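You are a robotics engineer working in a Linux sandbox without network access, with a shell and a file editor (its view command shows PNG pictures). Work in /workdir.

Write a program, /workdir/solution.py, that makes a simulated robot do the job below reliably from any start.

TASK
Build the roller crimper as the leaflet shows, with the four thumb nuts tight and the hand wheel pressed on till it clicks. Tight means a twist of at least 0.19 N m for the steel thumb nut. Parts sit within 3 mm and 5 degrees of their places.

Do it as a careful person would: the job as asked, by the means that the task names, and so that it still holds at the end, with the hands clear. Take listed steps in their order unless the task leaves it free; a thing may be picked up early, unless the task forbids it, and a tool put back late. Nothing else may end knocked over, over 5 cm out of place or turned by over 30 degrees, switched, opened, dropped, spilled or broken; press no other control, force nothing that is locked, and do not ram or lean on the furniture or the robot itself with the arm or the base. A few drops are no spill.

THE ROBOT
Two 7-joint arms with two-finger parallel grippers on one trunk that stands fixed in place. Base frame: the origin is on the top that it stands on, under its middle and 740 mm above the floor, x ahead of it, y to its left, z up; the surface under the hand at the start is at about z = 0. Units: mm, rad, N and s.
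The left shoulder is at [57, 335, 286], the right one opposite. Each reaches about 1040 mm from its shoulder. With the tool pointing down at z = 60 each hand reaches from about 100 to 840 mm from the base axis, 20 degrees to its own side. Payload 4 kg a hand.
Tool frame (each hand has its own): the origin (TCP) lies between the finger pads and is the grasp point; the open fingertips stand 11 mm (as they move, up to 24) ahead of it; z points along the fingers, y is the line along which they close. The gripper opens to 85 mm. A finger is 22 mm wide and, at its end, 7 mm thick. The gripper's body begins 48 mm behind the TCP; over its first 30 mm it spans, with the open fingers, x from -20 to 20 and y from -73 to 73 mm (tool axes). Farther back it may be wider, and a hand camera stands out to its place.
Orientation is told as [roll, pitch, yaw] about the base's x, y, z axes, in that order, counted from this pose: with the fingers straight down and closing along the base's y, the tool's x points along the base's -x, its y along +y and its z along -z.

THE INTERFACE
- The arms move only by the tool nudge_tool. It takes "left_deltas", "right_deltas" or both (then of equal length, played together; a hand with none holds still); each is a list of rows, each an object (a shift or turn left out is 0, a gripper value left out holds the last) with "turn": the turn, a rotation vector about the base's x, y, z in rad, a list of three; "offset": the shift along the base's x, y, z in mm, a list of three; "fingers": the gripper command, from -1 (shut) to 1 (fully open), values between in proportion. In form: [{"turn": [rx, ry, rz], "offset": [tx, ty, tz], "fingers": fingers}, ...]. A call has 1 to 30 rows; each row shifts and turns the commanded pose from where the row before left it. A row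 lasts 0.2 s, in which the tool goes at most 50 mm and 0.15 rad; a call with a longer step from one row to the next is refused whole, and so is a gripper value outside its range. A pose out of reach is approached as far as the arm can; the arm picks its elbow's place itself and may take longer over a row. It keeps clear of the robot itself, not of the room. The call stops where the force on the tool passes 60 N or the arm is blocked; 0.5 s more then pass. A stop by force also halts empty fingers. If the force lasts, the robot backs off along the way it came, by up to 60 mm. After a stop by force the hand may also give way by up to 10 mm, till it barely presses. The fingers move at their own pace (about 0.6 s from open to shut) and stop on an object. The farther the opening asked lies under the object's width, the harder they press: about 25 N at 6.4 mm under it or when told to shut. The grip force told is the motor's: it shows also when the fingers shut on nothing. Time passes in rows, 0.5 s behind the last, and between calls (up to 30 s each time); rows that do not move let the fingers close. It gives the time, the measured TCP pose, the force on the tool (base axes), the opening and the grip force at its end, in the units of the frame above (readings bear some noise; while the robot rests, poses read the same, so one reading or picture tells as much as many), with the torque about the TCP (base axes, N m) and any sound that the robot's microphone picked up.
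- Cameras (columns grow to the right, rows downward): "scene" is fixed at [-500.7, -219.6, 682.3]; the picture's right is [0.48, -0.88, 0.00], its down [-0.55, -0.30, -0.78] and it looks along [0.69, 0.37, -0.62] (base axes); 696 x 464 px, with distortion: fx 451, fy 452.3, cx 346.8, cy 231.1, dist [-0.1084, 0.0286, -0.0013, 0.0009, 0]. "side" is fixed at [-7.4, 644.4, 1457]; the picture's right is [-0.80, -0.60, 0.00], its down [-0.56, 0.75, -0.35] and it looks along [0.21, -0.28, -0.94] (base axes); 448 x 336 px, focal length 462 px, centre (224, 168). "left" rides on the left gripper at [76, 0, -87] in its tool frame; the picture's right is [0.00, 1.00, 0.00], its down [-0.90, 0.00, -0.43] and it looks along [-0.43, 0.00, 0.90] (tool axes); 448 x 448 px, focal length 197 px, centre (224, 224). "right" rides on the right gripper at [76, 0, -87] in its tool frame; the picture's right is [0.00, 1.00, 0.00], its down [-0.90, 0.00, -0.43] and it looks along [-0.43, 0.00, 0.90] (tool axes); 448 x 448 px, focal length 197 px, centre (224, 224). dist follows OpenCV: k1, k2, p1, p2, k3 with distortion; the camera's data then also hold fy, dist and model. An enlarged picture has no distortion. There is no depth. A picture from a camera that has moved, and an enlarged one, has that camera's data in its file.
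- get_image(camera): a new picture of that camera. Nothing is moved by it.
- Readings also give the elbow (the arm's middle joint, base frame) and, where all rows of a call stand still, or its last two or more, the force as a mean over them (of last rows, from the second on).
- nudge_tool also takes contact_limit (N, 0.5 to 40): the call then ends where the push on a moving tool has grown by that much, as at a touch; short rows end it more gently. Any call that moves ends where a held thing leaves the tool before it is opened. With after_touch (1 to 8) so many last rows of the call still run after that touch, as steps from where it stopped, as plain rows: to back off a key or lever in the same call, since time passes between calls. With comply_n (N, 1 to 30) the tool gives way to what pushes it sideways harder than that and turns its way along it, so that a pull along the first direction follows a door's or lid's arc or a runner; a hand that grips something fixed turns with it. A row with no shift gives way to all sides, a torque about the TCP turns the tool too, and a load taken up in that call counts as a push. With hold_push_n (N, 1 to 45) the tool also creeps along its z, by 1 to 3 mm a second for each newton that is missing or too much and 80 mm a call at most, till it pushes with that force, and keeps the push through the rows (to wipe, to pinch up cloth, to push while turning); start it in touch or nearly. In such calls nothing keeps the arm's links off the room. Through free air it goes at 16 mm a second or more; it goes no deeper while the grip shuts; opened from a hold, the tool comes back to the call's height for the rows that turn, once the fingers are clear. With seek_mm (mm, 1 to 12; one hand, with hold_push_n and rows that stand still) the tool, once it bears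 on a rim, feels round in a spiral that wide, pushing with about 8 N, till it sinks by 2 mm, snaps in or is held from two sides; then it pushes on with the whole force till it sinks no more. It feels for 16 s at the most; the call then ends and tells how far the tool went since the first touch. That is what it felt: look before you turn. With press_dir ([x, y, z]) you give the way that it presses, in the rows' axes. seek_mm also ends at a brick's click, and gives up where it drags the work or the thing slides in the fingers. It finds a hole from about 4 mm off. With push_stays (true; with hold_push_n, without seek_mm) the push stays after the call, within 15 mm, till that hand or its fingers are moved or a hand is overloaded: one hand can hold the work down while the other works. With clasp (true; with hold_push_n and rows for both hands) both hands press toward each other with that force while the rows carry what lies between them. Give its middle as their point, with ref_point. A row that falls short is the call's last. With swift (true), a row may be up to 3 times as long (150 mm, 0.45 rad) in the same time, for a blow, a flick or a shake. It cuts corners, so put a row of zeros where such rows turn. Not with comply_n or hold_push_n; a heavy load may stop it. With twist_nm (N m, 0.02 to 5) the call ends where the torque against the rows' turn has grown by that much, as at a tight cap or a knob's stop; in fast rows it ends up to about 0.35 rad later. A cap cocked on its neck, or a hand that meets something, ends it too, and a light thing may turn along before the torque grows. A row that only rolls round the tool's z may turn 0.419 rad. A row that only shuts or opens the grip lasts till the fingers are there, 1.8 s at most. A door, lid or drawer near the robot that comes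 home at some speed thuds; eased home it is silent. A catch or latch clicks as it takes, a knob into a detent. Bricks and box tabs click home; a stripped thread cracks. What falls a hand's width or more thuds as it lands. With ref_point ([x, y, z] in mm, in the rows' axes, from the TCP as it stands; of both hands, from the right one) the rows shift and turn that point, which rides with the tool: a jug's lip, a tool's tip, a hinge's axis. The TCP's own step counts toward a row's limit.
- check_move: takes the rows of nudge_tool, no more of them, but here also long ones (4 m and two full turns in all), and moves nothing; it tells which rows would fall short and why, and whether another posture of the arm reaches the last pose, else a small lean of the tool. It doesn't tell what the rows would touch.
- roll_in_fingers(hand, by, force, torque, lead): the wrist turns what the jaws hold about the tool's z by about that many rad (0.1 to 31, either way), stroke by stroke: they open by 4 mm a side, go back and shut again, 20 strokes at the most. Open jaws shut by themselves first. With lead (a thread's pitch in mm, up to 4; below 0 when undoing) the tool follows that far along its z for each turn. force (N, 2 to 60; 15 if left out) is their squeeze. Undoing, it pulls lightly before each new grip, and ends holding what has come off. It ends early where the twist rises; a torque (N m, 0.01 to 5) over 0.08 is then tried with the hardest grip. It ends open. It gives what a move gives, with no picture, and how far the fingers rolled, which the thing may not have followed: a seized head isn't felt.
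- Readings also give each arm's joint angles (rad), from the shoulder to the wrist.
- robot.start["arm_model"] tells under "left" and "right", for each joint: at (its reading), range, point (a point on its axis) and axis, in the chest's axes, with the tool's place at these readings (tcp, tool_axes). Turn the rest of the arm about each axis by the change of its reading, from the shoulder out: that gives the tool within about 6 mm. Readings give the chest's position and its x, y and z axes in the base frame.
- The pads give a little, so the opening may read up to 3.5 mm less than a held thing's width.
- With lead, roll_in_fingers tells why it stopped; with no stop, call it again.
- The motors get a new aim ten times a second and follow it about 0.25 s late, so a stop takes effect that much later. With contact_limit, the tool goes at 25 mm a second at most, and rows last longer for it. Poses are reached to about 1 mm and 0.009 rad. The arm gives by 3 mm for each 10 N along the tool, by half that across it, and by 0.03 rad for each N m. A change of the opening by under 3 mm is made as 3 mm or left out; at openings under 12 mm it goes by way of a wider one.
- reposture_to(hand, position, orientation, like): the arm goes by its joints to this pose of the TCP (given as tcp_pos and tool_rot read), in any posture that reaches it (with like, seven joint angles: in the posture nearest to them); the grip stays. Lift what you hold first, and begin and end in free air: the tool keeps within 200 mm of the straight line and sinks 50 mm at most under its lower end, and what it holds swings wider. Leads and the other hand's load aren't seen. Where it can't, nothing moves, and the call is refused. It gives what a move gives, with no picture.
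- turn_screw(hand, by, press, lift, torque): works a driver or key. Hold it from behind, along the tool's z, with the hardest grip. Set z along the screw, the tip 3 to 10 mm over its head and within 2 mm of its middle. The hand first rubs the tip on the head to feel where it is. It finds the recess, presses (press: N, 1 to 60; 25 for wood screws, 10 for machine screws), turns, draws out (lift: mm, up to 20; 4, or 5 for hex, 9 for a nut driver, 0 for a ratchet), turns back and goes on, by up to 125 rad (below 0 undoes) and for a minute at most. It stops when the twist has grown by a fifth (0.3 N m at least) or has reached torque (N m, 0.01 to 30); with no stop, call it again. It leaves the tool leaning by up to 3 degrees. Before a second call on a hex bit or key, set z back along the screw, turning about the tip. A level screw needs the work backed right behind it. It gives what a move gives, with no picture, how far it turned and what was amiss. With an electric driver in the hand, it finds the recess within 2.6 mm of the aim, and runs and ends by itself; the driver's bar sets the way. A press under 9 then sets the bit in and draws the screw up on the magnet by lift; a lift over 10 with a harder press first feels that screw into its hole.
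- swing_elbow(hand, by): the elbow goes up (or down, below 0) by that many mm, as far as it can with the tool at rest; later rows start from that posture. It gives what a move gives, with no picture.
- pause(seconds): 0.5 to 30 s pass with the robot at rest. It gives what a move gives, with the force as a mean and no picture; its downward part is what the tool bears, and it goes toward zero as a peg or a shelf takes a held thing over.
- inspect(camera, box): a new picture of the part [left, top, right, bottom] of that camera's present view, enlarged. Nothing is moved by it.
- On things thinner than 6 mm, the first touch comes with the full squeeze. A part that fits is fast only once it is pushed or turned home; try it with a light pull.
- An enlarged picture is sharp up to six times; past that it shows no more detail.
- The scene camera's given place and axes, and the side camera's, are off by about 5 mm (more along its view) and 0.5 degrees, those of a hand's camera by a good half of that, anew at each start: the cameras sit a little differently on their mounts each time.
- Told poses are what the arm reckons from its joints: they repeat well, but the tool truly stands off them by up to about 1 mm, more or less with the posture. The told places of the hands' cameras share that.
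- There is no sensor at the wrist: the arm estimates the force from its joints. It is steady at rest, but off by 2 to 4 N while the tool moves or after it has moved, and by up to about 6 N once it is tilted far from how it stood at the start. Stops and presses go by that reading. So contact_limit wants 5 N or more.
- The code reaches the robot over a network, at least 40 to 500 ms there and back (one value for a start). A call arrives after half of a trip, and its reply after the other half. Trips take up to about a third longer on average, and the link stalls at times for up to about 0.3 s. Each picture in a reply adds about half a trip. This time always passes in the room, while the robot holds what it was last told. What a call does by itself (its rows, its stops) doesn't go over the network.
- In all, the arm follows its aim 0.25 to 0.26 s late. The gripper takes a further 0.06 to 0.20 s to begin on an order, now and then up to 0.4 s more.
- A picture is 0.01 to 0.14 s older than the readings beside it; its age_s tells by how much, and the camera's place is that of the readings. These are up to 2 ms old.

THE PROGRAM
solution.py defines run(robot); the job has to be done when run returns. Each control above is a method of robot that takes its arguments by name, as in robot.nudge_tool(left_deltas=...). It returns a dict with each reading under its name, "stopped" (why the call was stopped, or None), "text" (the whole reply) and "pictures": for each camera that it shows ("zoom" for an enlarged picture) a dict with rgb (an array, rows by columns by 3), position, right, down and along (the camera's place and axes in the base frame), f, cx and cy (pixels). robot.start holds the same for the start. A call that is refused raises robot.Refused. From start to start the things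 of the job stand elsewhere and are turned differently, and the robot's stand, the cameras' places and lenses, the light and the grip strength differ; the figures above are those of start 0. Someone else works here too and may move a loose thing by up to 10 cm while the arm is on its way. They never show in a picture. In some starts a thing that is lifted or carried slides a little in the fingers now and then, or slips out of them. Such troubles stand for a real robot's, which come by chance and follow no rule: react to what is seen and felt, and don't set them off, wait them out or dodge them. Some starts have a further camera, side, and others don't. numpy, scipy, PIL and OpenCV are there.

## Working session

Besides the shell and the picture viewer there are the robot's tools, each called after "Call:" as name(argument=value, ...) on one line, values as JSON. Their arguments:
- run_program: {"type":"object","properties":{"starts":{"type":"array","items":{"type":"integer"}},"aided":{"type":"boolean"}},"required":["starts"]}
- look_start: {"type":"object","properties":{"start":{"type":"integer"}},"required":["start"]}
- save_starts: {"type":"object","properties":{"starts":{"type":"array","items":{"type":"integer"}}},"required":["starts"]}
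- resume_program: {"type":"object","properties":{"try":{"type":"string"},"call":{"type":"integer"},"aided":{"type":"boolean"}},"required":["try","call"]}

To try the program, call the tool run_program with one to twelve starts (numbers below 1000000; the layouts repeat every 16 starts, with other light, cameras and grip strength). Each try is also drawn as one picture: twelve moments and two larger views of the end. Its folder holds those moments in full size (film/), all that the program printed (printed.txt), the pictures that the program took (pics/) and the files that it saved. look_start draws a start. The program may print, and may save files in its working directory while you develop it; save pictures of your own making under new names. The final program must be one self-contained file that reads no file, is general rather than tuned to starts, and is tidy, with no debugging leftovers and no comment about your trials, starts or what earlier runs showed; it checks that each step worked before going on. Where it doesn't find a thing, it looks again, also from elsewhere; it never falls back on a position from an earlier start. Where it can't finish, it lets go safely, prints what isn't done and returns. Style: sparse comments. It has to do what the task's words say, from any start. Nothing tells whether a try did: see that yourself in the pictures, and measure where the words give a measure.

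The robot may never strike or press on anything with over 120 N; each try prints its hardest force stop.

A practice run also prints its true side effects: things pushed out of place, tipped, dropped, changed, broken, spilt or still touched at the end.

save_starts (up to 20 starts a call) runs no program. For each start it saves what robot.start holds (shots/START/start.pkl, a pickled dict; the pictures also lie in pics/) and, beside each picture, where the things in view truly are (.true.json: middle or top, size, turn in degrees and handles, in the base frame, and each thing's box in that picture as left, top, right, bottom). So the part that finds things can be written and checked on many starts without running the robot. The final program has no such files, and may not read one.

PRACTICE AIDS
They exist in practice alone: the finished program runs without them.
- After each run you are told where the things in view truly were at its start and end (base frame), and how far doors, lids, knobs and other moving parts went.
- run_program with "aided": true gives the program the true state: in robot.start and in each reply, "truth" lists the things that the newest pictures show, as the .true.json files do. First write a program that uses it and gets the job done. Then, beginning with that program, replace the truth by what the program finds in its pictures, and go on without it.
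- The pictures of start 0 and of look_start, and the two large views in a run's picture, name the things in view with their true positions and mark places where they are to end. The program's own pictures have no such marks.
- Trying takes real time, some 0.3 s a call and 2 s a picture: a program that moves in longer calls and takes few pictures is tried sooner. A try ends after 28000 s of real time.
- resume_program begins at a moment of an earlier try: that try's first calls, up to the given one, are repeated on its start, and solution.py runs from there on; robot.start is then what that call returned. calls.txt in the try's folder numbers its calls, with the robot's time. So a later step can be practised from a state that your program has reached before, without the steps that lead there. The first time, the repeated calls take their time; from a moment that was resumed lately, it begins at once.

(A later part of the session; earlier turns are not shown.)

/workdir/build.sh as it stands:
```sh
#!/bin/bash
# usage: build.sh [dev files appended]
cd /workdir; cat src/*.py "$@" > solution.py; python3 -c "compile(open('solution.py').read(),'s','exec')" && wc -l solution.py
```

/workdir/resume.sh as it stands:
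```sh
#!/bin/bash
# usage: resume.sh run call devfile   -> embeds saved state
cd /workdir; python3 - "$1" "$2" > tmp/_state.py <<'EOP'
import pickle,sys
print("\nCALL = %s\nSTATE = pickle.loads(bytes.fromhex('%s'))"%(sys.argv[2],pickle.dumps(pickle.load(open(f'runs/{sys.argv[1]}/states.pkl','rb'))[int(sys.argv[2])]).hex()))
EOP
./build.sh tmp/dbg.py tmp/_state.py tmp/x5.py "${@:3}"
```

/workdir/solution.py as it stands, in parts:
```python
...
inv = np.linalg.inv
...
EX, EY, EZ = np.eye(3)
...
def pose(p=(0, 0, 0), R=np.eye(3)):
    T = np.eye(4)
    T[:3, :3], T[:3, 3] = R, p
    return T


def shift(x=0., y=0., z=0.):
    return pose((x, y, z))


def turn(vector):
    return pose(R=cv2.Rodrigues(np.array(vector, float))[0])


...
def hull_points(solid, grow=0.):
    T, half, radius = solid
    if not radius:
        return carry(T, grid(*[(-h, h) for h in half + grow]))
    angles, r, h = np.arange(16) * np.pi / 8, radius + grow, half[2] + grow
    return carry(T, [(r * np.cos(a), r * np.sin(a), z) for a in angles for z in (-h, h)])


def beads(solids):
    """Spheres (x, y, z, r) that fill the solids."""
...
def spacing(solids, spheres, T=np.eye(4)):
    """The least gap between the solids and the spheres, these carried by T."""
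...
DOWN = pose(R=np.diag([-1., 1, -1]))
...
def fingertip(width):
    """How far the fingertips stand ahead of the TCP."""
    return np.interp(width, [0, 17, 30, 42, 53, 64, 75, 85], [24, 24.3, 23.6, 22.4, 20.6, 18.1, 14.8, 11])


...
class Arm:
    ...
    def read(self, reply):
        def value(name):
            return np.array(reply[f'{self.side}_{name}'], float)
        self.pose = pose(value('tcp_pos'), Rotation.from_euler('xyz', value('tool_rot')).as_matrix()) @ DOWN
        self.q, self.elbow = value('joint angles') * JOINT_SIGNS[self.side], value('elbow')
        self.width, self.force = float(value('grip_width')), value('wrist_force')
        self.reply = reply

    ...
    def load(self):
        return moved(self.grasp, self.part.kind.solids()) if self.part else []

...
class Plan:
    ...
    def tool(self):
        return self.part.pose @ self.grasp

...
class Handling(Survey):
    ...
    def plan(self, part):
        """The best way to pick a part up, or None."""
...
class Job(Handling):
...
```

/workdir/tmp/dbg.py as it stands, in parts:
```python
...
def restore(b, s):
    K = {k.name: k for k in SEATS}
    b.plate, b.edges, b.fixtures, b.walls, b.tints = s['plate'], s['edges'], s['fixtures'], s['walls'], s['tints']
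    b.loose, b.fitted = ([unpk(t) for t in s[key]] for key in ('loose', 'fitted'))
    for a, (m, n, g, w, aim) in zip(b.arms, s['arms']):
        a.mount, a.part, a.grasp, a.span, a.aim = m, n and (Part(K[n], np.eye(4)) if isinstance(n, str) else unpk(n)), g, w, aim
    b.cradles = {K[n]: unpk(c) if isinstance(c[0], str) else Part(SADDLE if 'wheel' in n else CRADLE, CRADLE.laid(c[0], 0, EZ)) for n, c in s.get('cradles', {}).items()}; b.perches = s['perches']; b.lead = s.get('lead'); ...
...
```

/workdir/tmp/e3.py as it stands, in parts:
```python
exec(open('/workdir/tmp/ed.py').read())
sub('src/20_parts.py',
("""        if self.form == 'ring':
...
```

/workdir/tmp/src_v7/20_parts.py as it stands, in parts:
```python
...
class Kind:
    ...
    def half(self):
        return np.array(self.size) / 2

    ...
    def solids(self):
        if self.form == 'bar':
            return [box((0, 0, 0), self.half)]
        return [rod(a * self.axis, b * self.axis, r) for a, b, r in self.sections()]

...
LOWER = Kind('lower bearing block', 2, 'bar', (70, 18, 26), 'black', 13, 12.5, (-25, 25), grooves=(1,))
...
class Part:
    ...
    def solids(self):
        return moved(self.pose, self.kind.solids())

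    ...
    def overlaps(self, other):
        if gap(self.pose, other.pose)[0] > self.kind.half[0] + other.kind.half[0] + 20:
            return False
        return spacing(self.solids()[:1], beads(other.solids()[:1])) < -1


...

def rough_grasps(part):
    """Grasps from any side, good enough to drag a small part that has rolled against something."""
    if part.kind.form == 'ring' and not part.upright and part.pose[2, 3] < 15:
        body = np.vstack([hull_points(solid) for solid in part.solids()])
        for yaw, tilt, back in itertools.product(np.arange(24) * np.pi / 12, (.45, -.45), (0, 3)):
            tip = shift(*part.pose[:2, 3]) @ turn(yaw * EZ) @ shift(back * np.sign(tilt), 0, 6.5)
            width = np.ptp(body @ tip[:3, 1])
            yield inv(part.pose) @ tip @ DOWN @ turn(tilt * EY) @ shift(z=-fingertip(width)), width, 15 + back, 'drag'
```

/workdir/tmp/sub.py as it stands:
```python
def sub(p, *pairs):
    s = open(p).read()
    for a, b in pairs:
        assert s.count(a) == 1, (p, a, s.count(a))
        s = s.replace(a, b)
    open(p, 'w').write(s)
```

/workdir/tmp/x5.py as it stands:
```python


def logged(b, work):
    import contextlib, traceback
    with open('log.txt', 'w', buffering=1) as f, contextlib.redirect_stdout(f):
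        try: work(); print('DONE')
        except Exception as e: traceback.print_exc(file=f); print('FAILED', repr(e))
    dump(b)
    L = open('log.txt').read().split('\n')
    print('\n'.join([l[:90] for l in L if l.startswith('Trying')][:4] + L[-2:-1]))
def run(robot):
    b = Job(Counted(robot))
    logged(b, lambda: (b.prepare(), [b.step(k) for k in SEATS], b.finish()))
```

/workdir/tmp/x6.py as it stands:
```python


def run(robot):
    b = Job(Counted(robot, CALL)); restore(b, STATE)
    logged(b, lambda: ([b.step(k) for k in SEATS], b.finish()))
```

Call:
run_program(starts=[231,232,233,234,235,236,237,238,239,240,241,242])

```text
start 231: the program ran to its end; ended at 1684 s after 454 calls; force stops 0; side effects: none; picture: runs/060_start231/film.png
truly, at the start (base frame, mm): lower bearing block middle [219.0, 0.0, 13.0], turned -171.0 degrees; lower bearing block middle [132.0, 245.0, 13.0], turned 138.0 degrees; plain roller middle [309.0, 393.0, 23.0], turned -90.0 degrees; double bearing block middle [440.0, 149.0, 15.0], turned 151.0 degrees; double bearing block middle [4.0, -113.0, 15.0], turned -152.0 degrees; drive roller middle [366.0, 460.0, 23.0], turned -93.0 degrees; bearing cap middle [174.0, -328.0, 14.0], turned -142.0 degrees; bearing cap middle [227.0, -96.0, 14.0], turned -19.0 degrees; spring bush middle [531.0, -59.0, 8.0], turned 161.0 degrees; spring bush middle [434.0, 346.0, 8.0], turned -32.0 degrees; spring bush middle [372.0, -72.0, 8.0], turned 175.0 degrees; spring bush middle [475.0, -80.0, 8.0], turned -10.0 degrees; feed table middle [343.0, 540.0, 20.0], turned -13.0 degrees; depth stop middle [336.0, 650.0, 26.0], turned -148.0 degrees; steel thumb nut middle [438.0, 73.0, 7.0], turned 95.0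 degrees; steel thumb nut middle [234.0, -370.0, 7.0], turned 69.0 degrees
truly, at the end (base frame, mm): lower bearing block middle [318.0, 78.0, 23.0], turned -90.0 degrees; lower bearing block middle [318.0, 323.0, 23.0], turned 90.0 degrees; plain roller middle [318.0, 200.0, 36.0], turned 180.0 degrees; double bearing block middle [318.0, 78.0, 51.0], turned 90.0 degrees; double bearing block middle [318.0, 323.0, 51.0], turned -90.0 degrees; drive roller middle [319.0, 190.0, 66.0], turned -180.0 degrees; bearing cap middle [318.0, 322.0, 80.0], turned -90.0 degrees; bearing cap middle [318.0, 78.0, 80.0], turned 90.0 degrees; spring bush middle [293.0, 322.0, 102.0], turned 131.0 degrees; spring bush middle [293.0, 78.0, 102.0], turned -80.0 degrees; spring bush middle [343.0, 78.0, 102.0], turned -176.0 degrees; spring bush middle [343.0, 322.0, 102.0], turned 39.0 degrees; feed table middle [264.0, 201.0, 30.0], turned -90.0 degrees; depth stop middle [363.0, 200.0, 36.0], turned 90.0 degrees; steel thumb nut middle [343.0, 78.0, 117.0], turned 77.0 degrees; steel thumb nut middle [343.0, 322.0, 117.0], turned 149.0 degrees
DONE

start 232: the program ran to its end; ended at 2322 s after 637 calls; force stops 0; side effects: none; picture: runs/060_start232/film.png
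truly, at the start (base frame, mm): lower bearing block middle [82.0, -123.0, 13.0], turned -118.0 degrees; lower bearing block middle [340.0, -191.0, 13.0], turned 153.0 degrees; plain roller middle [209.0, 98.0, 23.0], turned -83.0 degrees; double bearing block middle [156.0, -601.0, 15.0], turned -85.0 degrees; double bearing block middle [318.0, -322.0, 15.0], turned -133.0 degrees; drive roller middle [261.0, 190.0, 23.0], turned -93.0 degrees; bearing cap middle [428.0, -576.0, 14.0], turned -82.0 degrees; bearing cap middle [326.0, -508.0, 14.0], turned 31.0 degrees; spring bush middle [388.0, -345.0, 8.0], turned -14.0 degrees; spring bush middle [97.0, -534.0, 8.0], turned -24.0 degrees; spring bush middle [-66.0, -371.0, 8.0], turned -91.0 degrees; spring bush middle [358.0, -427.0, 8.0], turned 16.0 degrees; feed table middle [224.0, 258.0, 20.0], turned -179.0 degrees; depth stop middle [201.0, 392.0, 26.0], turned -178.0 degrees; steel thumb nut middle [160.0, -421.0, 7.0], turned -138.0 degrees; steel thumb nut middle [96.0, -247.0, 7.0], turned -127.0 degrees
truly, at the end (base frame, mm): lower bearing block middle [218.0, -223.0, 23.0], turned -90.0 degrees; lower bearing block middle [219.0, 22.0, 23.0], turned -90.0 degrees; plain roller middle [218.0, -101.0, 36.0], turned 0.0 degrees; double bearing block middle [218.0, -223.0, 51.0], turned -90.0 degrees; double bearing block middle [218.0, 22.0, 51.0], turned -90.0 degrees; drive roller middle [218.0, -109.0, 66.0], turned -180.0 degrees; bearing cap middle [219.0, -222.0, 80.0], turned 90.0 degrees; bearing cap middle [219.0, 22.0, 80.0], turned 90.0 degrees; spring bush middle [243.0, 22.0, 102.0], turned -24.0 degrees; spring bush middle [243.0, -223.0, 102.0], turned 86.0 degrees; spring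 bush middle [194.0, -223.0, 102.0], turned 80.0 degrees; feed table middle [164.0, -100.0, 30.0], turned -90.0 degrees; depth stop middle [263.0, -100.0, 36.0], turned 90.0 degrees; steel thumb nut middle [193.0, -222.0, 117.0], turned 110.0 degrees; steel thumb nut middle [243.0, 22.0, 117.0], turned -67.0 degrees; steel thumb nut middle [243.0, -222.0, 117.0], turned 78.0 degrees
Trying again: the thumb nut slipped out of the fingers.
Trying again: the thumb nut is out of reach.
Trying again: the right arm was held up on its way.
Trying again: the thumb nut slipped out of the fingers.
DONE

start 233: the program ran to its end; ended at 1728 s after 433 calls; force stops 0; side effects: none; picture: runs/060_start233/film.png
truly, at the start (base frame, mm): lower bearing block middle [297.0, -382.0, 13.0], turned -154.0 degrees; lower bearing block middle [445.0, -266.0, 13.0], turned -140.0 degrees; plain roller middle [288.0, 351.0, 23.0], turned -94.0 degrees; double bearing block middle [219.0, 12.0, 15.0], turned -104.0 degrees; double bearing block middle [484.0, 77.0, 15.0], turned 164.0 degrees; drive roller middle [388.0, 421.0, 23.0], turned -90.0 degrees; bearing cap middle [192.0, -219.0, 14.0], turned -8.0 degrees; bearing cap middle [313.0, -169.0, 14.0], turned 117.0 degrees; spring bush middle [341.0, -100.0, 8.0], turned 47.0 degrees; spring bush middle [291.0, -78.0, 8.0], turned -3.0 degrees; spring bush middle [627.0, -204.0, 8.0], turned -126.0 degrees; spring bush middle [388.0, -344.0, 8.0], turned -166.0 degrees; feed table middle [495.0, 480.0, 20.0], turned -4.0 degrees; depth stop middle [522.0, 601.0, 26.0], turned 6.0 degrees; steel thumb nut middle [164.0, -322.0, 7.0], turned 81.0 degrees; steel thumb nut middle [336.0, -39.0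, 7.0], turned 159.0 degrees
truly, at the end (base frame, mm): lower bearing block middle [367.0, 273.0, 23.0], turned -90.0 degrees; lower bearing block middle [368.0, 28.0, 23.0], turned -90.0 degrees; plain roller middle [367.0, 150.0, 36.0], turned -180.0 degrees; double bearing block middle [367.0, 273.0, 51.0], turned -90.0 degrees; double bearing block middle [368.0, 28.0, 51.0], turned 90.0 degrees; drive roller middle [367.0, 140.0, 66.0], turned 180.0 degrees; bearing cap middle [367.0, 272.0, 80.0], turned 90.0 degrees; bearing cap middle [368.0, 29.0, 80.0], turned 90.0 degrees; spring bush middle [393.0, 28.0, 102.0], turned 60.0 degrees; spring bush middle [392.0, 272.0, 102.0], turned 49.0 degrees; spring bush middle [342.0, 272.0, 102.0], turned -116.0 degrees; spring bush middle [343.0, 28.0, 102.0], turned -115.0 degrees; feed table middle [313.0, 149.0, 30.0], turned -90.0 degrees; depth stop middle [413.0, 151.0, 36.0], turned -90.0 degrees; steel thumb nut middle [393.0, 28.0, 117.0], turned 5.0 degrees; steel thumb nut middle [342.0, 272.0, 117.0], turned 163.0 degrees
DONE

start 234: the program ran to its end; ended at 1711 s after 473 calls; force stops 0; side effects: none; picture: runs/060_start234/film.png
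truly, at the start (base frame, mm): lower bearing block middle [185.0, 181.0, 13.0], turned 119.0 degrees; lower bearing block middle [404.0, -240.0, 13.0], turned 18.0 degrees; plain roller middle [350.0, 344.0, 23.0], turned -82.0 degrees; double bearing block middle [68.0, -112.0, 15.0], turned -109.0 degrees; double bearing block middle [606.0, -113.0, 15.0], turned -105.0 degrees; drive roller middle [416.0, 428.0, 23.0], turned -95.0 degrees; bearing cap middle [428.0, -125.0, 14.0], turned 177.0 degrees; bearing cap middle [472.0, -11.0, 14.0], turned -11.0 degrees; spring bush middle [451.0, -235.0, 8.0], turned -1.0 degrees; spring bush middle [229.0, -288.0, 8.0], turned 97.0 degrees; spring bush middle [502.0, -289.0, 8.0], turned -161.0 degrees; spring bush middle [366.0, -52.0, 8.0], turned -102.0 degrees; feed table middle [280.0, 514.0, 20.0], turned -14.0 degrees; depth stop middle [200.0, 624.0, 26.0], turned -6.0 degrees; steel thumb nut middle [563.0, -171.0, 7.0], turned 88.0 degrees; steel thumb nut middle [238.0, -32.0, 7.0], turned 151.0 degrees
truly, at the end (base frame, mm): lower bearing block middle [368.0, 28.0, 23.0], turned 90.0 degrees; lower bearing block middle [368.0, 273.0, 23.0], turned 90.0 degrees; plain roller middle [368.0, 151.0, 36.0], turned 180.0 degrees; double bearing block middle [368.0, 273.0, 51.0], turned -90.0 degrees; double bearing block middle [367.0, 28.0, 51.0], turned 90.0 degrees; drive roller middle [367.0, 140.0, 66.0], turned 180.0 degrees; bearing cap middle [368.0, 272.0, 80.0], turned -90.0 degrees; bearing cap middle [368.0, 28.0, 80.0], turned -90.0 degrees; spring bush middle [343.0, 273.0, 102.0], turned 42.0 degrees; spring bush middle [343.0, 28.0, 102.0], turned 127.0 degrees; spring bush middle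 [393.0, 28.0, 102.0], turned -99.0 degrees; spring bush middle [392.0, 272.0, 102.0], turned -72.0 degrees; feed table middle [314.0, 150.0, 30.0], turned -90.0 degrees; depth stop middle [413.0, 150.0, 36.0], turned -90.0 degrees; steel thumb nut middle [343.0, 272.0, 117.0], turned 115.0 degrees; steel thumb nut middle [343.0, 28.0, 117.0], turned 117.0 degrees
Trying again: the lower bearing block could not be picked up where it lay.
DONE

start 235: the program ran to its end; ended at 1732 s after 449 calls; force stops 0; side effects: none; picture: runs/060_start235/film.png
truly, at the start (base frame, mm): lower bearing block middle [146.0, 205.0, 13.0], turned 41.0 degrees; lower bearing block middle [334.0, 19.0, 13.0], turned 83.0 degrees; plain roller middle [302.0, 389.0, 23.0], turned -84.0 degrees; double bearing block middle [237.0, -34.0, 15.0], turned 158.0 degrees; double bearing block middle [121.0, 111.0, 15.0], turned -79.0 degrees; drive roller middle [286.0, 466.0, 23.0], turned -87.0 degrees; bearing cap middle [232.0, -141.0, 14.0], turned 59.0 degrees; bearing cap middle [439.0, -236.0, 14.0], turned 158.0 degrees; spring bush middle [451.0, 233.0, 8.0], turned -18.0 degrees; spring bush middle [442.0, 62.0, 8.0], turned 31.0 degrees; spring bush middle [491.0, -273.0, 8.0], turned 129.0 degrees; spring bush middle [445.0, -20.0, 8.0], turned -84.0 degrees; feed table middle [337.0, 577.0, 20.0], turned -158.0 degrees; depth stop middle [278.0, 731.0, 26.0], turned 176.0 degrees; steel thumb nut middle [207.0, -252.0, 7.0], turned 136.0 degrees; steel thumb nut middle [66.0, -188.0, 7.0], turned -60.0 degrees
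truly, at the end (base frame, mm): lower bearing block middle [318.0, 77.0, 23.0], turned 90.0 degrees; lower bearing block middle [317.0, 323.0, 23.0], turned 90.0 degrees; plain roller middle [317.0, 200.0, 36.0], turned -180.0 degrees; double bearing block middle [317.0, 77.0, 51.0], turned 90.0 degrees; double bearing block middle [318.0, 323.0, 51.0], turned -90.0 degrees; drive roller middle [317.0, 190.0, 66.0], turned -180.0 degrees; bearing cap middle [317.0, 78.0, 80.0], turned 90.0 degrees; bearing cap middle [317.0, 323.0, 80.0], turned -90.0 degrees; spring bush middle [342.0, 322.0, 102.0], turned 50.0 degrees; spring bush middle [342.0, 78.0, 102.0], turned 40.0 degrees; spring bush middle [292.0, 322.0, 102.0], turned -162.0 degrees; spring bush middle [292.0, 78.0, 102.0], turned -74.0 degrees; feed table middle [264.0, 201.0, 30.0], turned 90.0 degrees; depth stop middle [363.0, 200.0, 36.0], turned 90.0 degrees; steel thumb nut middle [342.0, 322.0, 117.0], turned 105.0 degrees; steel thumb nut middle [292.0, 322.0, 117.0], turned -94.0 degrees
DONE

start 236: the program ran to its end; ended at 1687 s after 462 calls; force stops 0; side effects: none; picture: runs/060_start236/film.png
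truly, at the start (base frame, mm): lower bearing block middle [178.0, 109.0, 13.0], turned 24.0 degrees; lower bearing block middle [469.0, -39.0, 13.0], turned 65.0 degrees; plain roller middle [384.0, 353.0, 23.0], turned -92.0 degrees; double bearing block middle [462.0, -99.0, 15.0], turned -72.0 degrees; double bearing block middle [106.0, -133.0, 15.0], turned 77.0 degrees; drive roller middle [358.0, 405.0, 23.0], turned -90.0 degrees; bearing cap middle [607.0, -235.0, 14.0], turned 93.0 degrees; bearing cap middle [253.0, -207.0, 14.0], turned 140.0 degrees; spring bush middle [361.0, -196.0, 8.0], turned -178.0 degrees; spring bush middle [315.0, -321.0, 8.0], turned -160.0 degrees; spring bush middle [205.0, -283.0, 8.0], turned -130.0 degrees; spring bush middle [272.0, -53.0, 8.0], turned 156.0 degrees; feed table middle [450.0, 501.0, 20.0], turned 14.0 degrees; depth stop middle [261.0, 595.0, 26.0], turned -10.0 degrees; steel thumb nut middle [262.0, -296.0, 7.0], turned -124.0 degrees; steel thumb nut middle [198.0, 3.0, 7.0], turned -11.0 degrees
truly, at the end (base frame, mm): lower bearing block middle [368.0, 28.0, 23.0], turned -90.0 degrees; lower bearing block middle [367.0, 273.0, 23.0], turned 90.0 degrees; plain roller middle [367.0, 151.0, 36.0], turned -180.0 degrees; double bearing block middle [368.0, 28.0, 51.0], turned -90.0 degrees; double bearing block middle [367.0, 273.0, 51.0], turned 90.0 degrees; drive roller middle [367.0, 140.0, 66.0], turned -180.0 degrees; bearing cap middle [368.0, 28.0, 80.0], turned 90.0 degrees; bearing cap middle [367.0, 272.0, 80.0], turned -90.0 degrees; spring bush middle [393.0, 28.0, 102.0], turned -129.0 degrees; spring bush middle [342.0, 28.0, 102.0], turned 165.0 degrees; feed table middle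 [313.0, 150.0, 30.0], turned -90.0 degrees; depth stop middle [412.0, 150.0, 36.0], turned -90.0 degrees; steel thumb nut middle [342.0, 28.0, 117.0], turned -117.0 degrees; steel thumb nut middle [392.0, 272.0, 117.0], turned 17.0 degrees; steel thumb nut middle [342.0, 272.0, 117.0], turned -62.0 degrees; steel thumb nut middle [392.0, 28.0, 117.0], turned -27.0 degrees
Trying again: the left arm was held up on its way.
Trying again: the bearing cap slipped out of the fingers.
DONE

start 237: the program ran to its end; ended at 1943 s after 537 calls; force stops 0; side effects: none; picture: runs/060_start237/film.png
truly, at the start (base frame, mm): lower bearing block middle [165.0, 293.0, 13.0], turned 150.0 degrees; lower bearing block middle [233.0, 5.0, 13.0], turned -114.0 degrees; plain roller middle [333.0, 414.0, 23.0], turned -90.0 degrees; double bearing block middle [247.0, -178.0, 15.0], turned -146.0 degrees; double bearing block middle [181.0, 91.0, 15.0], turned -116.0 degrees; drive roller middle [249.0, 491.0, 23.0], turned -97.0 degrees; bearing cap middle [15.0, -109.0, 14.0], turned 58.0 degrees; bearing cap middle [95.0, -145.0, 14.0], turned -43.0 degrees; spring bush middle [367.0, -91.0, 8.0], turned 33.0 degrees; spring bush middle [353.0, -47.0, 8.0], turned -68.0 degrees; spring bush middle [421.0, 54.0, 8.0], turned 144.0 degrees; spring bush middle [382.0, -299.0, 8.0], turned 34.0 degrees; feed table middle [175.0, 572.0, 20.0], turned 178.0 degrees; depth stop middle [440.0, 626.0, 26.0], turned 161.0 degrees; steel thumb nut middle [414.0, -226.0, 7.0], turned -179.0 degrees; steel thumb nut middle [360.0, 1.0, 7.0], turned 117.0 degrees
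truly, at the end (base frame, mm): lower bearing block middle [317.0, 323.0, 23.0], turned -90.0 degrees; lower bearing block middle [318.0, 78.0, 23.0], turned -90.0 degrees; plain roller middle [317.0, 200.0, 36.0], turned -180.0 degrees; double bearing block middle [317.0, 78.0, 51.0], turned -90.0 degrees; double bearing block middle [317.0, 323.0, 51.0], turned -90.0 degrees; drive roller middle [317.0, 190.0, 66.0], turned 180.0 degrees; bearing cap middle [316.0, 322.0, 80.0], turned 90.0 degrees; bearing cap middle [317.0, 78.0, 80.0], turned 90.0 degrees; spring bush middle [341.0, 322.0, 102.0], turned 84.0 degrees; spring bush middle [343.0, 78.0, 102.0], turned -57.0 degrees; spring bush middle [292.0, 79.0, 102.0], turned 155.0 degrees; spring bush middle [292.0, 322.0, 102.0], turned 103.0 degrees; feed table middle [264.0, 200.0, 30.0], turned 90.0 degrees; depth stop middle [362.0, 201.0, 36.0], turned 90.0 degrees; steel thumb nut middle [342.0, 322.0, 117.0], turned -148.0 degrees; steel thumb nut middle [342.0, 78.0, 117.0], turned 105.0 degrees
Trying again: the lower bearing block could not be picked up where it lay.
Trying again: the depth stop slipped out of the fingers.
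DONE

start 238: the program ran to its end; ended at 2065 s after 592 calls; force stops 0; side effects: none; picture: runs/060_start238/film.png
truly, at the start (base frame, mm): lower bearing block middle [478.0, -264.0, 13.0], turned 94.0 degrees; lower bearing block middle [240.0, 184.0, 13.0], turned 102.0 degrees; plain roller middle [362.0, 361.0, 23.0], turned -91.0 degrees; double bearing block middle [399.0, -373.0, 15.0], turned 138.0 degrees; double bearing block middle [430.0, -200.0, 15.0], turned -81.0 degrees; drive roller middle [397.0, 425.0, 23.0], turned -88.0 degrees; bearing cap middle [533.0, -182.0, 14.0], turned -141.0 degrees; bearing cap middle [80.0, -220.0, 14.0], turned -2.0 degrees; spring bush middle [490.0, -91.0, 8.0], turned 90.0 degrees; spring bush middle [194.0, 119.0, 8.0], turned -30.0 degrees; spring bush middle [484.0, 222.0, 8.0], turned -18.0 degrees; spring bush middle [373.0, -112.0, 8.0], turned 121.0 degrees; feed table middle [394.0, 504.0, 20.0], turned -2.0 degrees; depth stop middle [219.0, 583.0, 26.0], turned 72.0 degrees; steel thumb nut middle [367.0, -38.0, 7.0], turned 104.0 degrees; steel thumb nut middle [316.0, -113.0, 7.0], turned 41.0 degrees
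truly, at the end (base frame, mm): lower bearing block middle [368.0, 27.0, 23.0], turned 90.0 degrees; lower bearing block middle [368.0, 273.0, 23.0], turned 90.0 degrees; plain roller middle [368.0, 150.0, 36.0], turned 180.0 degrees; double bearing block middle [368.0, 273.0, 51.0], turned 90.0 degrees; double bearing block middle [367.0, 27.0, 51.0], turned -90.0 degrees; drive roller middle [368.0, 139.0, 66.0], turned -180.0 degrees; bearing cap middle [367.0, 28.0, 80.0], turned -90.0 degrees; bearing cap middle [367.0, 271.0, 80.0], turned 90.0 degrees; spring bush middle [392.0, 272.0, 102.0], turned 120.0 degrees; spring bush middle [342.0, 28.0, 102.0], turned -28.0 degrees; spring bush middle [393.0, 28.0, 102.0], turned 171.0 degrees; feed table middle [313.0, 150.0, 30.0], turned -90.0 degrees; depth stop middle [413.0, 150.0, 36.0], turned -90.0 degrees; steel thumb nut middle [342.0, 272.0, 117.0], turned 150.0 degrees; steel thumb nut middle [342.0, 28.0, 117.0], turned 33.0 degrees; steel thumb nut middle [392.0, 272.0, 117.0], turned -64.0 degrees
Trying again: the drive roller slipped out of the fingers.
Trying again: the bearing cap could not be picked up where it lay.
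Trying again: the spring bush slipped out of the fingers.
Trying again: the thumb nut slipped out of the fingers.
DONE

start 239: the program ran to its end; ended at 321 s after 148 calls; force stops 0; side effects: none; picture: runs/060_start239/film.png
truly, at the start (base frame, mm): lower bearing block middle [424.0, -125.0, 13.0], turned -82.0 degrees; lower bearing block middle [633.0, -90.0, 13.0], turned -93.0 degrees; plain roller middle [333.0, 334.0, 23.0], turned -91.0 degrees; double bearing block middle [516.0, -120.0, 15.0], turned 53.0 degrees; double bearing block middle [221.0, 154.0, 15.0], turned 2.0 degrees; drive roller middle [449.0, 439.0, 23.0], turned -89.0 degrees; bearing cap middle [431.0, -43.0, 14.0], turned -44.0 degrees; bearing cap middle [374.0, -303.0, 14.0], turned -104.0 degrees; spring bush middle [273.0, -33.0, 8.0], turned 166.0 degrees; spring bush middle [449.0, -202.0, 8.0], turned 74.0 degrees; spring bush middle [488.0, -29.0, 8.0], turned 165.0 degrees; spring bush middle [491.0, 77.0, 8.0], turned 159.0 degrees; feed table middle [380.0, 506.0, 20.0], turned 3.0 degrees; depth stop middle [473.0, 572.0, 26.0], turned 6.0 degrees; steel thumb nut middle [272.0, -167.0, 7.0], turned 37.0 degrees; steel thumb nut middle [138.0, 107.0, 7.0], turned -8.0 degrees
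truly, at the end (base frame, mm): lower bearing block middle [368.0, 28.0, 23.0], turned -90.0 degrees; lower bearing block middle [688.0, -119.0, 13.0], turned -94.0 degrees; plain roller middle [333.0, 334.0, 23.0], turned -91.0 degrees; double bearing block middle [516.0, -120.0, 15.0], turned 53.0 degrees; double bearing block middle [221.0, 154.0, 15.0], turned 2.0 degrees; drive roller middle [449.0, 439.0, 23.0], turned -89.0 degrees; bearing cap middle [431.0, -43.0, 14.0], turned -44.0 degrees; bearing cap middle [374.0, -303.0, 14.0], turned -104.0 degrees; spring bush middle [273.0, -33.0, 8.0], turned 166.0 degrees; spring bush middle [449.0, -202.0, 8.0], turned 74.0 degrees; spring bush middle [488.0, -29.0, 8.0], turned 165.0 degrees; spring bush middle [491.0, 77.0, 8.0], turned 159.0 degrees; feed table middle [380.0, 506.0, 20.0], turned 3.0 degrees; depth stop middle [473.0, 572.0, 26.0], turned 6.0 degrees; steel thumb nut middle [272.0, -167.0, 7.0], turned 37.0 degrees; steel thumb nut middle [138.0, 107.0, 7.0], turned -8.0 degrees
Trying again: the lower bearing block could not be picked up where it lay.
Trying again: the lower bearing block is out of reach.
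Trying again: the lower bearing block is out of reach.
Trying again: the lower bearing block is out of reach.
FAILED Trouble('the lower bearing block could not be fitted')

start 240: the program ran to its end; ended at 1893 s after 520 calls; force stops 0; side effects: none; picture: runs/060_start240/film.png
truly, at the start (base frame, mm): lower bearing block middle [84.0, 67.0, 13.0], turned 91.0 degrees; lower bearing block middle [289.0, -310.0, 13.0], turned -86.0 degrees; plain roller middle [482.0, 266.0, 23.0], turned -135.0 degrees; double bearing block middle [210.0, -29.0, 15.0], turned -49.0 degrees; double bearing block middle [181.0, 153.0, 15.0], turned 70.0 degrees; drive roller middle [585.0, 280.0, 23.0], turned -133.0 degrees; bearing cap middle [484.0, 67.0, 14.0], turned 143.0 degrees; bearing cap middle [56.0, -150.0, 14.0], turned -1.0 degrees; spring bush middle [22.0, 163.0, 8.0], turned -7.0 degrees; spring bush middle [37.0, -245.0, 8.0], turned 126.0 degrees; spring bush middle [-53.0, -183.0, 8.0], turned -48.0 degrees; spring bush middle [95.0, -37.0, 8.0], turned -28.0 degrees; feed table middle [475.0, 499.0, 20.0], turned -133.0 degrees; depth stop middle [732.0, 396.0, 26.0], turned 54.0 degrees; steel thumb nut middle [-96.0, 0.0, 7.0], turned -41.0 degrees; steel thumb nut middle [-72.0, 105.0, 7.0], turned -161.0 degrees
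truly, at the end (base frame, mm): lower bearing block middle [453.0, 215.0, 23.0], turned -135.0 degrees; lower bearing block middle [280.0, 42.0, 23.0], turned 45.0 degrees; plain roller middle [366.0, 129.0, 36.0], turned -45.0 degrees; double bearing block middle [279.0, 42.0, 51.0], turned 45.0 degrees; double bearing block middle [453.0, 215.0, 51.0], turned 45.0 degrees; drive roller middle [359.0, 122.0, 66.0], turned 135.0 degrees; bearing cap middle [280.0, 43.0, 80.0], turned -135.0 degrees; bearing cap middle [452.0, 215.0, 80.0], turned 45.0 degrees; spring bush middle [469.0, 197.0, 102.0], turned -121.0 degrees; spring bush middle [262.0, 60.0, 102.0], turned 11.0 degrees; spring bush middle [297.0, 25.0, 102.0], turned 37.0 degrees; spring bush middle [435.0, 232.0, 102.0], turned 15.0 degrees; feed table middle [327.0, 167.0, 30.0], turned -135.0 degrees; depth stop middle [398.0, 96.0, 36.0], turned 45.0 degrees; steel thumb nut middle [470.0, 197.0, 117.0], turned 153.0 degrees; steel thumb nut middle [297.0, 25.0, 117.0], turned 178.0 degrees
Trying again: the plain roller slipped out of the fingers.
Trying again: the feed table slipped out of the fingers.
DONE

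start 241: the program ran to its end; ended at 1660 s after 474 calls; force stops 0; side effects: none; picture: runs/060_start241/film.png
truly, at the start (base frame, mm): lower bearing block middle [493.0, 192.0, 13.0], turned -171.0 degrees; lower bearing block middle [487.0, -26.0, 13.0], turned -2.0 degrees; plain roller middle [364.0, 346.0, 23.0], turned -86.0 degrees; double bearing block middle [160.0, -135.0, 15.0], turned 165.0 degrees; double bearing block middle [173.0, 96.0, 15.0], turned 105.0 degrees; drive roller middle [432.0, 420.0, 23.0], turned -87.0 degrees; bearing cap middle [95.0, -236.0, 14.0], turned 163.0 degrees; bearing cap middle [412.0, -176.0, 14.0], turned 1.0 degrees; spring bush middle [410.0, -81.0, 8.0], turned 32.0 degrees; spring bush middle [221.0, -267.0, 8.0], turned 122.0 degrees; spring bush middle [491.0, 61.0, 8.0], turned 50.0 degrees; spring bush middle [508.0, -356.0, 8.0], turned 9.0 degrees; feed table middle [349.0, 525.0, 20.0], turned 179.0 degrees; depth stop middle [487.0, 658.0, 26.0], turned 18.0 degrees; steel thumb nut middle [310.0, -255.0, 7.0], turned 159.0 degrees; steel thumb nut middle [432.0, -382.0, 7.0], turned -37.0 degrees
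truly, at the end (base frame, mm): lower bearing block middle [367.0, 272.0, 23.0], turned 90.0 degrees; lower bearing block middle [368.0, 28.0, 23.0], turned -90.0 degrees; plain roller middle [367.0, 150.0, 36.0], turned -180.0 degrees; double bearing block middle [367.0, 273.0, 51.0], turned -90.0 degrees; double bearing block middle [367.0, 27.0, 51.0], turned 90.0 degrees; drive roller middle [368.0, 139.0, 66.0], turned 180.0 degrees; bearing cap middle [368.0, 28.0, 80.0], turned 90.0 degrees; bearing cap middle [368.0, 272.0, 80.0], turned 90.0 degrees; spring bush middle [393.0, 272.0, 102.0], turned 61.0 degrees; spring bush middle [343.0, 28.0, 102.0], turned 154.0 degrees; spring bush middle [392.0, 28.0, 102.0], turned 39.0 degrees; spring bush middle [343.0, 272.0, 102.0], turned 88.0 degrees; feed table middle [313.0, 151.0, 30.0], turned 90.0 degrees; depth stop middle [412.0, 150.0, 36.0], turned -90.0 degrees; steel thumb nut middle [393.0, 28.0, 117.0], turned 125.0 degrees; steel thumb nut middle [343.0, 28.0, 117.0], turned 4.0 degrees
Trying again: the spring bush slipped out of the fingers.
Trying again: the thumb nut slipped out of the fingers.
DONE

start 242: the program ran to its end; ended at 2098 s after 616 calls; force stops 0; side effects: none; picture: runs/060_start242/film.png
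truly, at the start (base frame, mm): lower bearing block middle [180.0, -86.0, 13.0], turned -49.0 degrees; lower bearing block middle [494.0, -191.0, 13.0], turned -61.0 degrees; plain roller middle [296.0, 334.0, 23.0], turned -86.0 degrees; double bearing block middle [242.0, -327.0, 15.0], turned 70.0 degrees; double bearing block middle [486.0, -20.0, 15.0], turned -151.0 degrees; drive roller middle [380.0, 420.0, 23.0], turned -87.0 degrees; bearing cap middle [352.0, -284.0, 14.0], turned 62.0 degrees; bearing cap middle [543.0, -265.0, 14.0], turned -32.0 degrees; spring bush middle [437.0, -122.0, 8.0], turned -145.0 degrees; spring bush middle [230.0, 49.0, 8.0], turned 64.0 degrees; spring bush middle [484.0, -134.0, 8.0], turned -153.0 degrees; spring bush middle [196.0, -177.0, 8.0], turned 37.0 degrees; feed table middle [366.0, 491.0, 20.0], turned -1.0 degrees; depth stop middle [383.0, 648.0, 26.0], turned -70.0 degrees; steel thumb nut middle [111.0, -170.0, 7.0], turned 0.0 degrees; steel thumb nut middle [246.0, -103.0, 7.0], turned 30.0 degrees
truly, at the end (base frame, mm): lower bearing block middle [368.0, 28.0, 23.0], turned -90.0 degrees; lower bearing block middle [367.0, 273.0, 23.0], turned -90.0 degrees; plain roller middle [367.0, 151.0, 36.0], turned 0.0 degrees; double bearing block middle [368.0, 28.0, 51.0], turned 90.0 degrees; double bearing block middle [367.0, 273.0, 51.0], turned -90.0 degrees; drive roller middle [368.0, 139.0, 66.0], turned -180.0 degrees; bearing cap middle [367.0, 272.0, 80.0], turned 90.0 degrees; bearing cap middle [367.0, 28.0, 80.0], turned -91.0 degrees; spring bush middle [393.0, 29.0, 102.0], turned -79.0 degrees; spring bush middle [392.0, 272.0, 102.0], turned 112.0 degrees; spring bush middle [343.0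, 29.0, 102.0], turned -164.0 degrees; spring bush middle [342.0, 272.0, 102.0], turned 67.0 degrees; feed table middle [314.0, 149.0, 30.0], turned -90.0 degrees; depth stop middle [413.0, 151.0, 36.0], turned 90.0 degrees; steel thumb nut middle [342.0, 272.0, 117.0], turned -41.0 degrees; steel thumb nut middle [392.0, 272.0, 117.0], turned 58.0 degrees
Trying again: the lower bearing block slipped out of the fingers.
Trying again: the lower bearing block slipped out of the fingers.
Trying again: the lower bearing block slipped out of the fingers.
Trying again: the lower bearing block slipped out of the fingers.
DONE
```

```bash
cd /workdir; cut -c1-200 runs/060_start239/log.txt | sed -n 22,62p; for s in 232 236; do echo == $s; grep -n -B3 -A3 -E "held up \[|out of reach" runs/060_start$s/log.txt | cut -c1-260; done
```

```text
   wide 10 [ 712.38 -114.08    3.  ] 1.69
   wide 11 [ 706.36 -122.05   15.  ] 2.63
   examine 12 lower bearing block 0.76 [0.95 0.2  0.2 ] [ 688.07 -120.12   13.51] [-0.  0.  1.] 
   examine 13 lower bearing block 0.76 [0.95 0.2  0.2 ] [ 688.07 -120.12   13.51] [-0.  0.  1.] 
   examine 14 lower bearing block 0.76 [0.95 0.2  0.2 ] [ 688.07 -120.12   13.51] [-0.  0.  1.] 
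Trying again: the lower bearing block is out of reach.
## lower bearing block call 55 t 115.8
   overview 15 [[693.0, -122.0]]
   overview 16 [[693.0, -122.0]]
   overview 17 [[693.0, -122.0], [-56.0, 141.0]]
   wide 18 [ 693.5  -122.47   13.  ] 0.99
   wide 19 [ 693.5  -122.47   13.  ] 1.7
   wide 20 [ 693.5  -122.47   13.  ] 2.56
   examine 21 lower bearing block 0.78 [0.96 0.23 0.23] [ 688.15 -120.11   13.36] [-0.  0.  1.] 
   examine 22 lower bearing block 0.78 [0.96 0.23 0.23] [ 688.15 -120.11   13.36] [-0.  0.  1.] 
   examine 23 lower bearing block 0.78 [0.96 0.23 0.23] [ 688.15 -120.11   13.36] [-0.  0.  1.] 
Trying again: the lower bearing block is out of reach.
## lower bearing block call 69 t 139.4
   overview 24 []
   overview 25 []
   overview 26 []
   overview 27 []
   overview 28 []
   overview 29 [[693.0, -121.0]]
   wide 30 [ 693.33 -120.59   13.  ] 0.98
   wide 31 [ 695.13 -120.71   11.  ] 1.73
   wide 32 [ 695.13 -120.71   11.  ] 2.61
   examine 33 lower bearing block 0.77 [0.96 0.21 0.21] [ 688.3  -119.91   13.11] [ 0. -0.  1.] 
   examine 34 lower bearing block 0.77 [0.96 0.21 0.21] [ 688.3  -119.91   13.11] [ 0. -0.  1.] 
   examine 35 lower bearing block 0.77 [0.96 0.21 0.21] [ 688.3  -119.91   13.11] [ 0. -0.  1.] 
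Trying again: the lower bearing block is out of reach.
## lower bearing block call 90 t 174.8
   overview 36 []
   overview 37 []
   overview 38 [[-56.0, 140.0]]
   wide 39 [-50.94 139.01  19.  ] 0.46
   wide 40 [-52.67 139.47  17.  ] 1.15
   wide 41 [-63.05 142.25   5.  ] 1.62
   examine 42 lower bearing block 0.33 [0.31 0.42 0.42] [-62.8  175.87   9.13] [0. 1. 0.] 
   examine 43 lower bearing block 0.33 [0.31 0.42 0.42] [-62.8  175.87   9.13] [0. 1. 0.] 
   examine 44 lower bearing block 0.33 [0.31 0.42 0.42] [-62.8  175.87   9.13] [0. 1. 0.] 
== 232
197-   rolled 40.4 of 4.0 q [-0.93  0.92 -0.86  1.28  0.69  1.24  2.33] 0.45 None
198-   rolled 40.8 of 4.0 q [-1.02  0.85 -0.63  1.28  0.51  1.17  1.44] 0.25 the twist at the wrist rose to the torque asked for
199-## thumb nut call 401 t 1470.1
200:Trying again: the thumb nut is out of reach.
201-## thumb nut call 401 t 1470.1
202-   overview 104 [[148.0, -294.0]]
203-   overview 105 [[148.0, -294.0], [138.0, -291.0], [247.0, -127.0]]
--
213-   fitted 114 0.67 0.83 [ 0.32 -0.33  0.  ]
214-   shut 1536.1 err [ 0.6  0.4 -0.2] [3. 0. 6.] z 28.5 F [2.4 0.5 2.3] w 24.4  
215-   STOP 1539.4 err [0. 0. 0.] [ 0. -0.  0.] z 341.2 F [-1.8  0.2 -0.4] w 37.6 stopped in row 1 (left hand): the held thing left the tool; the commanded pose is now the measured one 
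216:held up [-0.44  0.31 -0.66  1.43  0.19  1.46 -0.2 ] [-0.9  -0.07  0.    1.82  0.    1.39  0.  ] [ 327.2 -666.4  341.2] [ 234.05 -549.33  340.  ]
217-   why 1539.4 err [0. 0. 0.] [ 0. -0.  0.] z 341.2 F [-1.8  0.2 -0.4] w 37.6 stopped in row 1 (left hand): the held thing left the tool; the commanded pose is now the measured one 
218-Trying again: the right arm was held up on its way.
219-## thumb nut call 429 t 1540.3
== 236
92-   fitted 37 1.0 0.98 [-4.09  2.01 -0.  ]
93-   shut 347.1 err [-1.1  0.1  0.9] [-0.  1. -3.] z 44.8 F [ 1.2 -0.6  1.1] w 18.0  
94-   STOP 350.4 err [0. 0. 0.] [-0. -0. -0.] z 200.4 F [-1.4 -0.3 -0.5] w 26.5 stopped in row 1 (right hand): the held thing left the tool; the commanded pose is now the measured one ['heard: thud']
95:held up [-0.38  0.16  0.23  2.06 -0.05  0.91 -0.12] [-0.    0.31  0.    1.38  0.    1.45  0.  ] [375.6 273.3 200.4] [500. 330. 340.]
96-   why 350.4 err [0. 0. 0.] [-0. -0. -0.] z 200.4 F [-1.4 -0.3 -0.5] w 26.5 stopped in row 1 (right hand): the held thing left the tool; the commanded pose is now the measured one ['heard: thud']
97-Trying again: the left arm was held up on its way.
98-## bearing cap call 169 t 351.2
```

View /workdir/runs/060_start239/film.png

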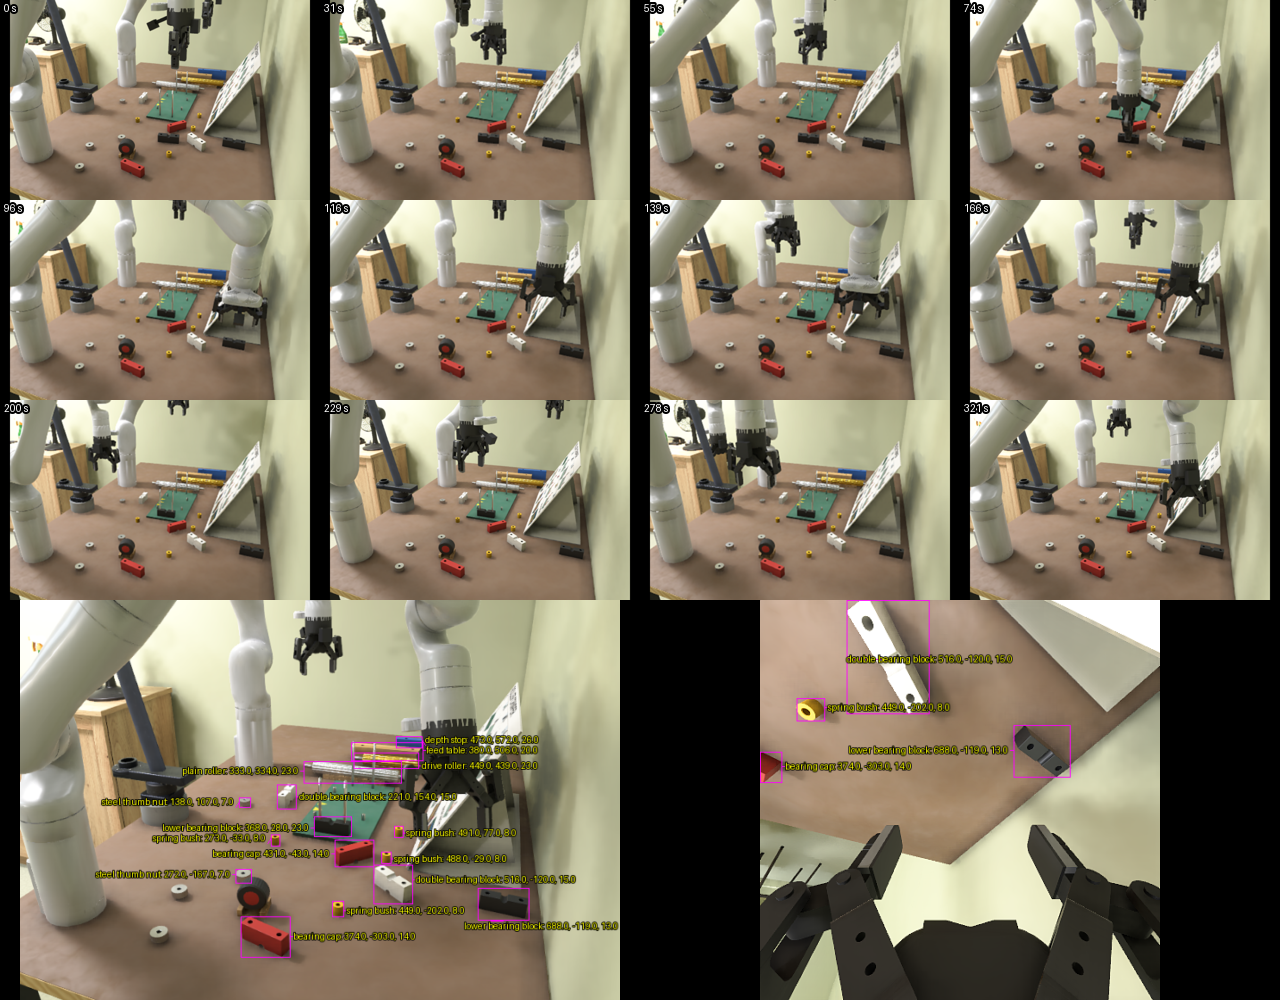

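```bash
cd /workdir && python3 - <<'EOF'
exec(open('tmp/sub.py').read())
s=open('src/20_parts.py').read()
i=s.index("def rough_grasps(part):")
s=s[:i]+'''def rough_grasps(part):
    """Leaning grasps, good enough to drag a part that lies close against something."""
    kind, body = part.kind, np.vstack([hull_points(solid) for solid in part.solids()])
    if kind.form == 'ring' and not part.upright and part.pose[2, 3] < 15:
        for yaw, tilt, back in itertools.product(np.arange(24) * np.pi / 12, (.45, -.45), (0, 3)):
            tip = shift(*part.pose[:2, 3]) @ turn(yaw * EZ) @ shift(back * np.sign(tilt), 0, 6.5)
            width = np.ptp(body @ tip[:3, 1])
            yield inv(part.pose) @ tip @ DOWN @ turn(tilt * EY) @ shift(z=-fingertip(width)), width, 15 + back, 'drag'
    if kind.form == 'bar' and not part.askew and abs(part.pose[2, 0]) < .5:
        top, heading = body[:, 2].max(), np.arctan2(part.pose[1, 0], part.pose[0, 0])
        for yaw, along, roll, tilt in itertools.product((0, np.pi), (-1, 0, 1), (.2, -.2, .35, -.35, .5, -.5),
                                                        (0, .3, -.3)):
            tip = shift(*part.pose[:2, 3], top - 8) @ turn((heading + yaw) * EZ) @ shift(along * (kind.half[0] - 12))
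            across, extra = np.ptp(body @ tip[:3, 1]), 8 * np.sin(roll)
            width = across * np.cos(roll) + abs(extra)
            tip = tip @ turn(roll * EX) @ shift(y=extra / 2) @ DOWN @ turn(tilt * EY)
            yield inv(part.pose) @ tip @ shift(z=-fingertip(width)), width, 13 + 10 * abs(roll) + 3 * abs(tilt), 'drag'
'''
open('src/20_parts.py','w').write(s)
EOF
./build.sh tmp/dbg.py
cat > tmp/t30.py <<'EOF'
import sys,time; exec(open('solution.py').read())
class R:
    Refused=Exception
    start=pickle.load(open('shots/0/start.pkl','rb'))
S=pickle.load(open('runs/060_start239/states.pkl','rb')); print(list(S))
b=Job(R); restore(b,S[55])
print(b.edges, [ (inv(b.plate)@w[0])[:3,3]-[0,w[1][1],0] for w in b.walls[:1]], (inv(b.plate)@b.fixtures[-1][0])[:3,3])
for x,y,yaw in [(688,-120,-94),(700,-120,-90),(715,-120,-90),(725,-120,-90),(700,-100,0),(700,-90,0),(700,-110,45),(700,-110,-45),(715,-200,-90),(715,-200,-70),(640,-80,0),(600,-78,0),(560,100,90),(545,100,90),(535,100,90),(525,100,90),(520,100,60)]:
    p=Part(LOWER, shift(x,y,13)@turn(np.radians(yaw)*EZ))
    if spacing(b.fixtures+b.walls, beads(p.solids()))<0: print(x,y,yaw,'inside'); continue
    keep=list(b.loose); b.loose=[q for q in keep if not q.overlaps(p)]+[p]
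    t=time.time(); pl=b.plan(p); b.loose=keep
    print(x,y,yaw, pl and (pl.arm.side, pl.use, round(pl.cost,1), round(pl.span,1), pl.opening, pl.tool[:3,2]), round(time.time()-t,1))
EOF
python3 tmp/t30.py
```

```text
2288 solution.py
[22, 38, 45, 55, 69, 90]
[[-620. -440.]
 [ 630.  380.]] [array([  0., 365.,   0.])] [ -6.28 324.06  78.6 ]
688 -120 -94 ('left', 'drag', np.float64(23.9), np.float64(19.6), np.float64(41.63189042286034), array([ 0.48, -0.03, -0.88])) 0.6
700 -120 -90 ('left', 'drag', np.float64(27.5), np.float64(19.6), np.float64(33.63189042286034), array([ 0.48, -0.  , -0.88])) 0.5
715 -120 -90 None 0.4
725 -120 -90 inside
700 -100 0 inside
700 -90 0 inside
700 -110 45 ('right', 'lift', np.float64(13.5), np.float64(18.0), np.float64(40.0), array([ 0.4 ,  0.4 , -0.83])) 0.8
700 -110 -45 ('right', 'drag', np.float64(24.7), np.float64(19.6), np.float64(41.63189042286038), array([ 0.34,  0.34, -0.88])) 0.6
715 -200 -90 ('left', 'lift', np.float64(22.6), np.float64(70.0), 85, array([ 0.72,  0.  , -0.7 ])) 0.7
715 -200 -70 ('left', 'drag', np.float64(30.5), np.float64(19.6), np.float64(27.631890422860433), array([ 0.53, -0.12, -0.84])) 0.4
640 -80 0 ('right', 'lift', np.float64(18.6), np.float64(70.0), 85, array([ 0.  ,  0.72, -0.7 ])) 0.9
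600 -78 0 ('right', 'lift', np.float64(13.2), np.float64(70.0), 85, array([ 0.  ,  0.39, -0.92])) 1.0
560 100 90 inside
545 100 90 inside
535 100 90 inside
525 100 90 inside
520 100 60 inside
```

```bash
cd /workdir && ./resume.sh 060_start239 55 tmp/x6.py
```

```text
2309 solution.py
```

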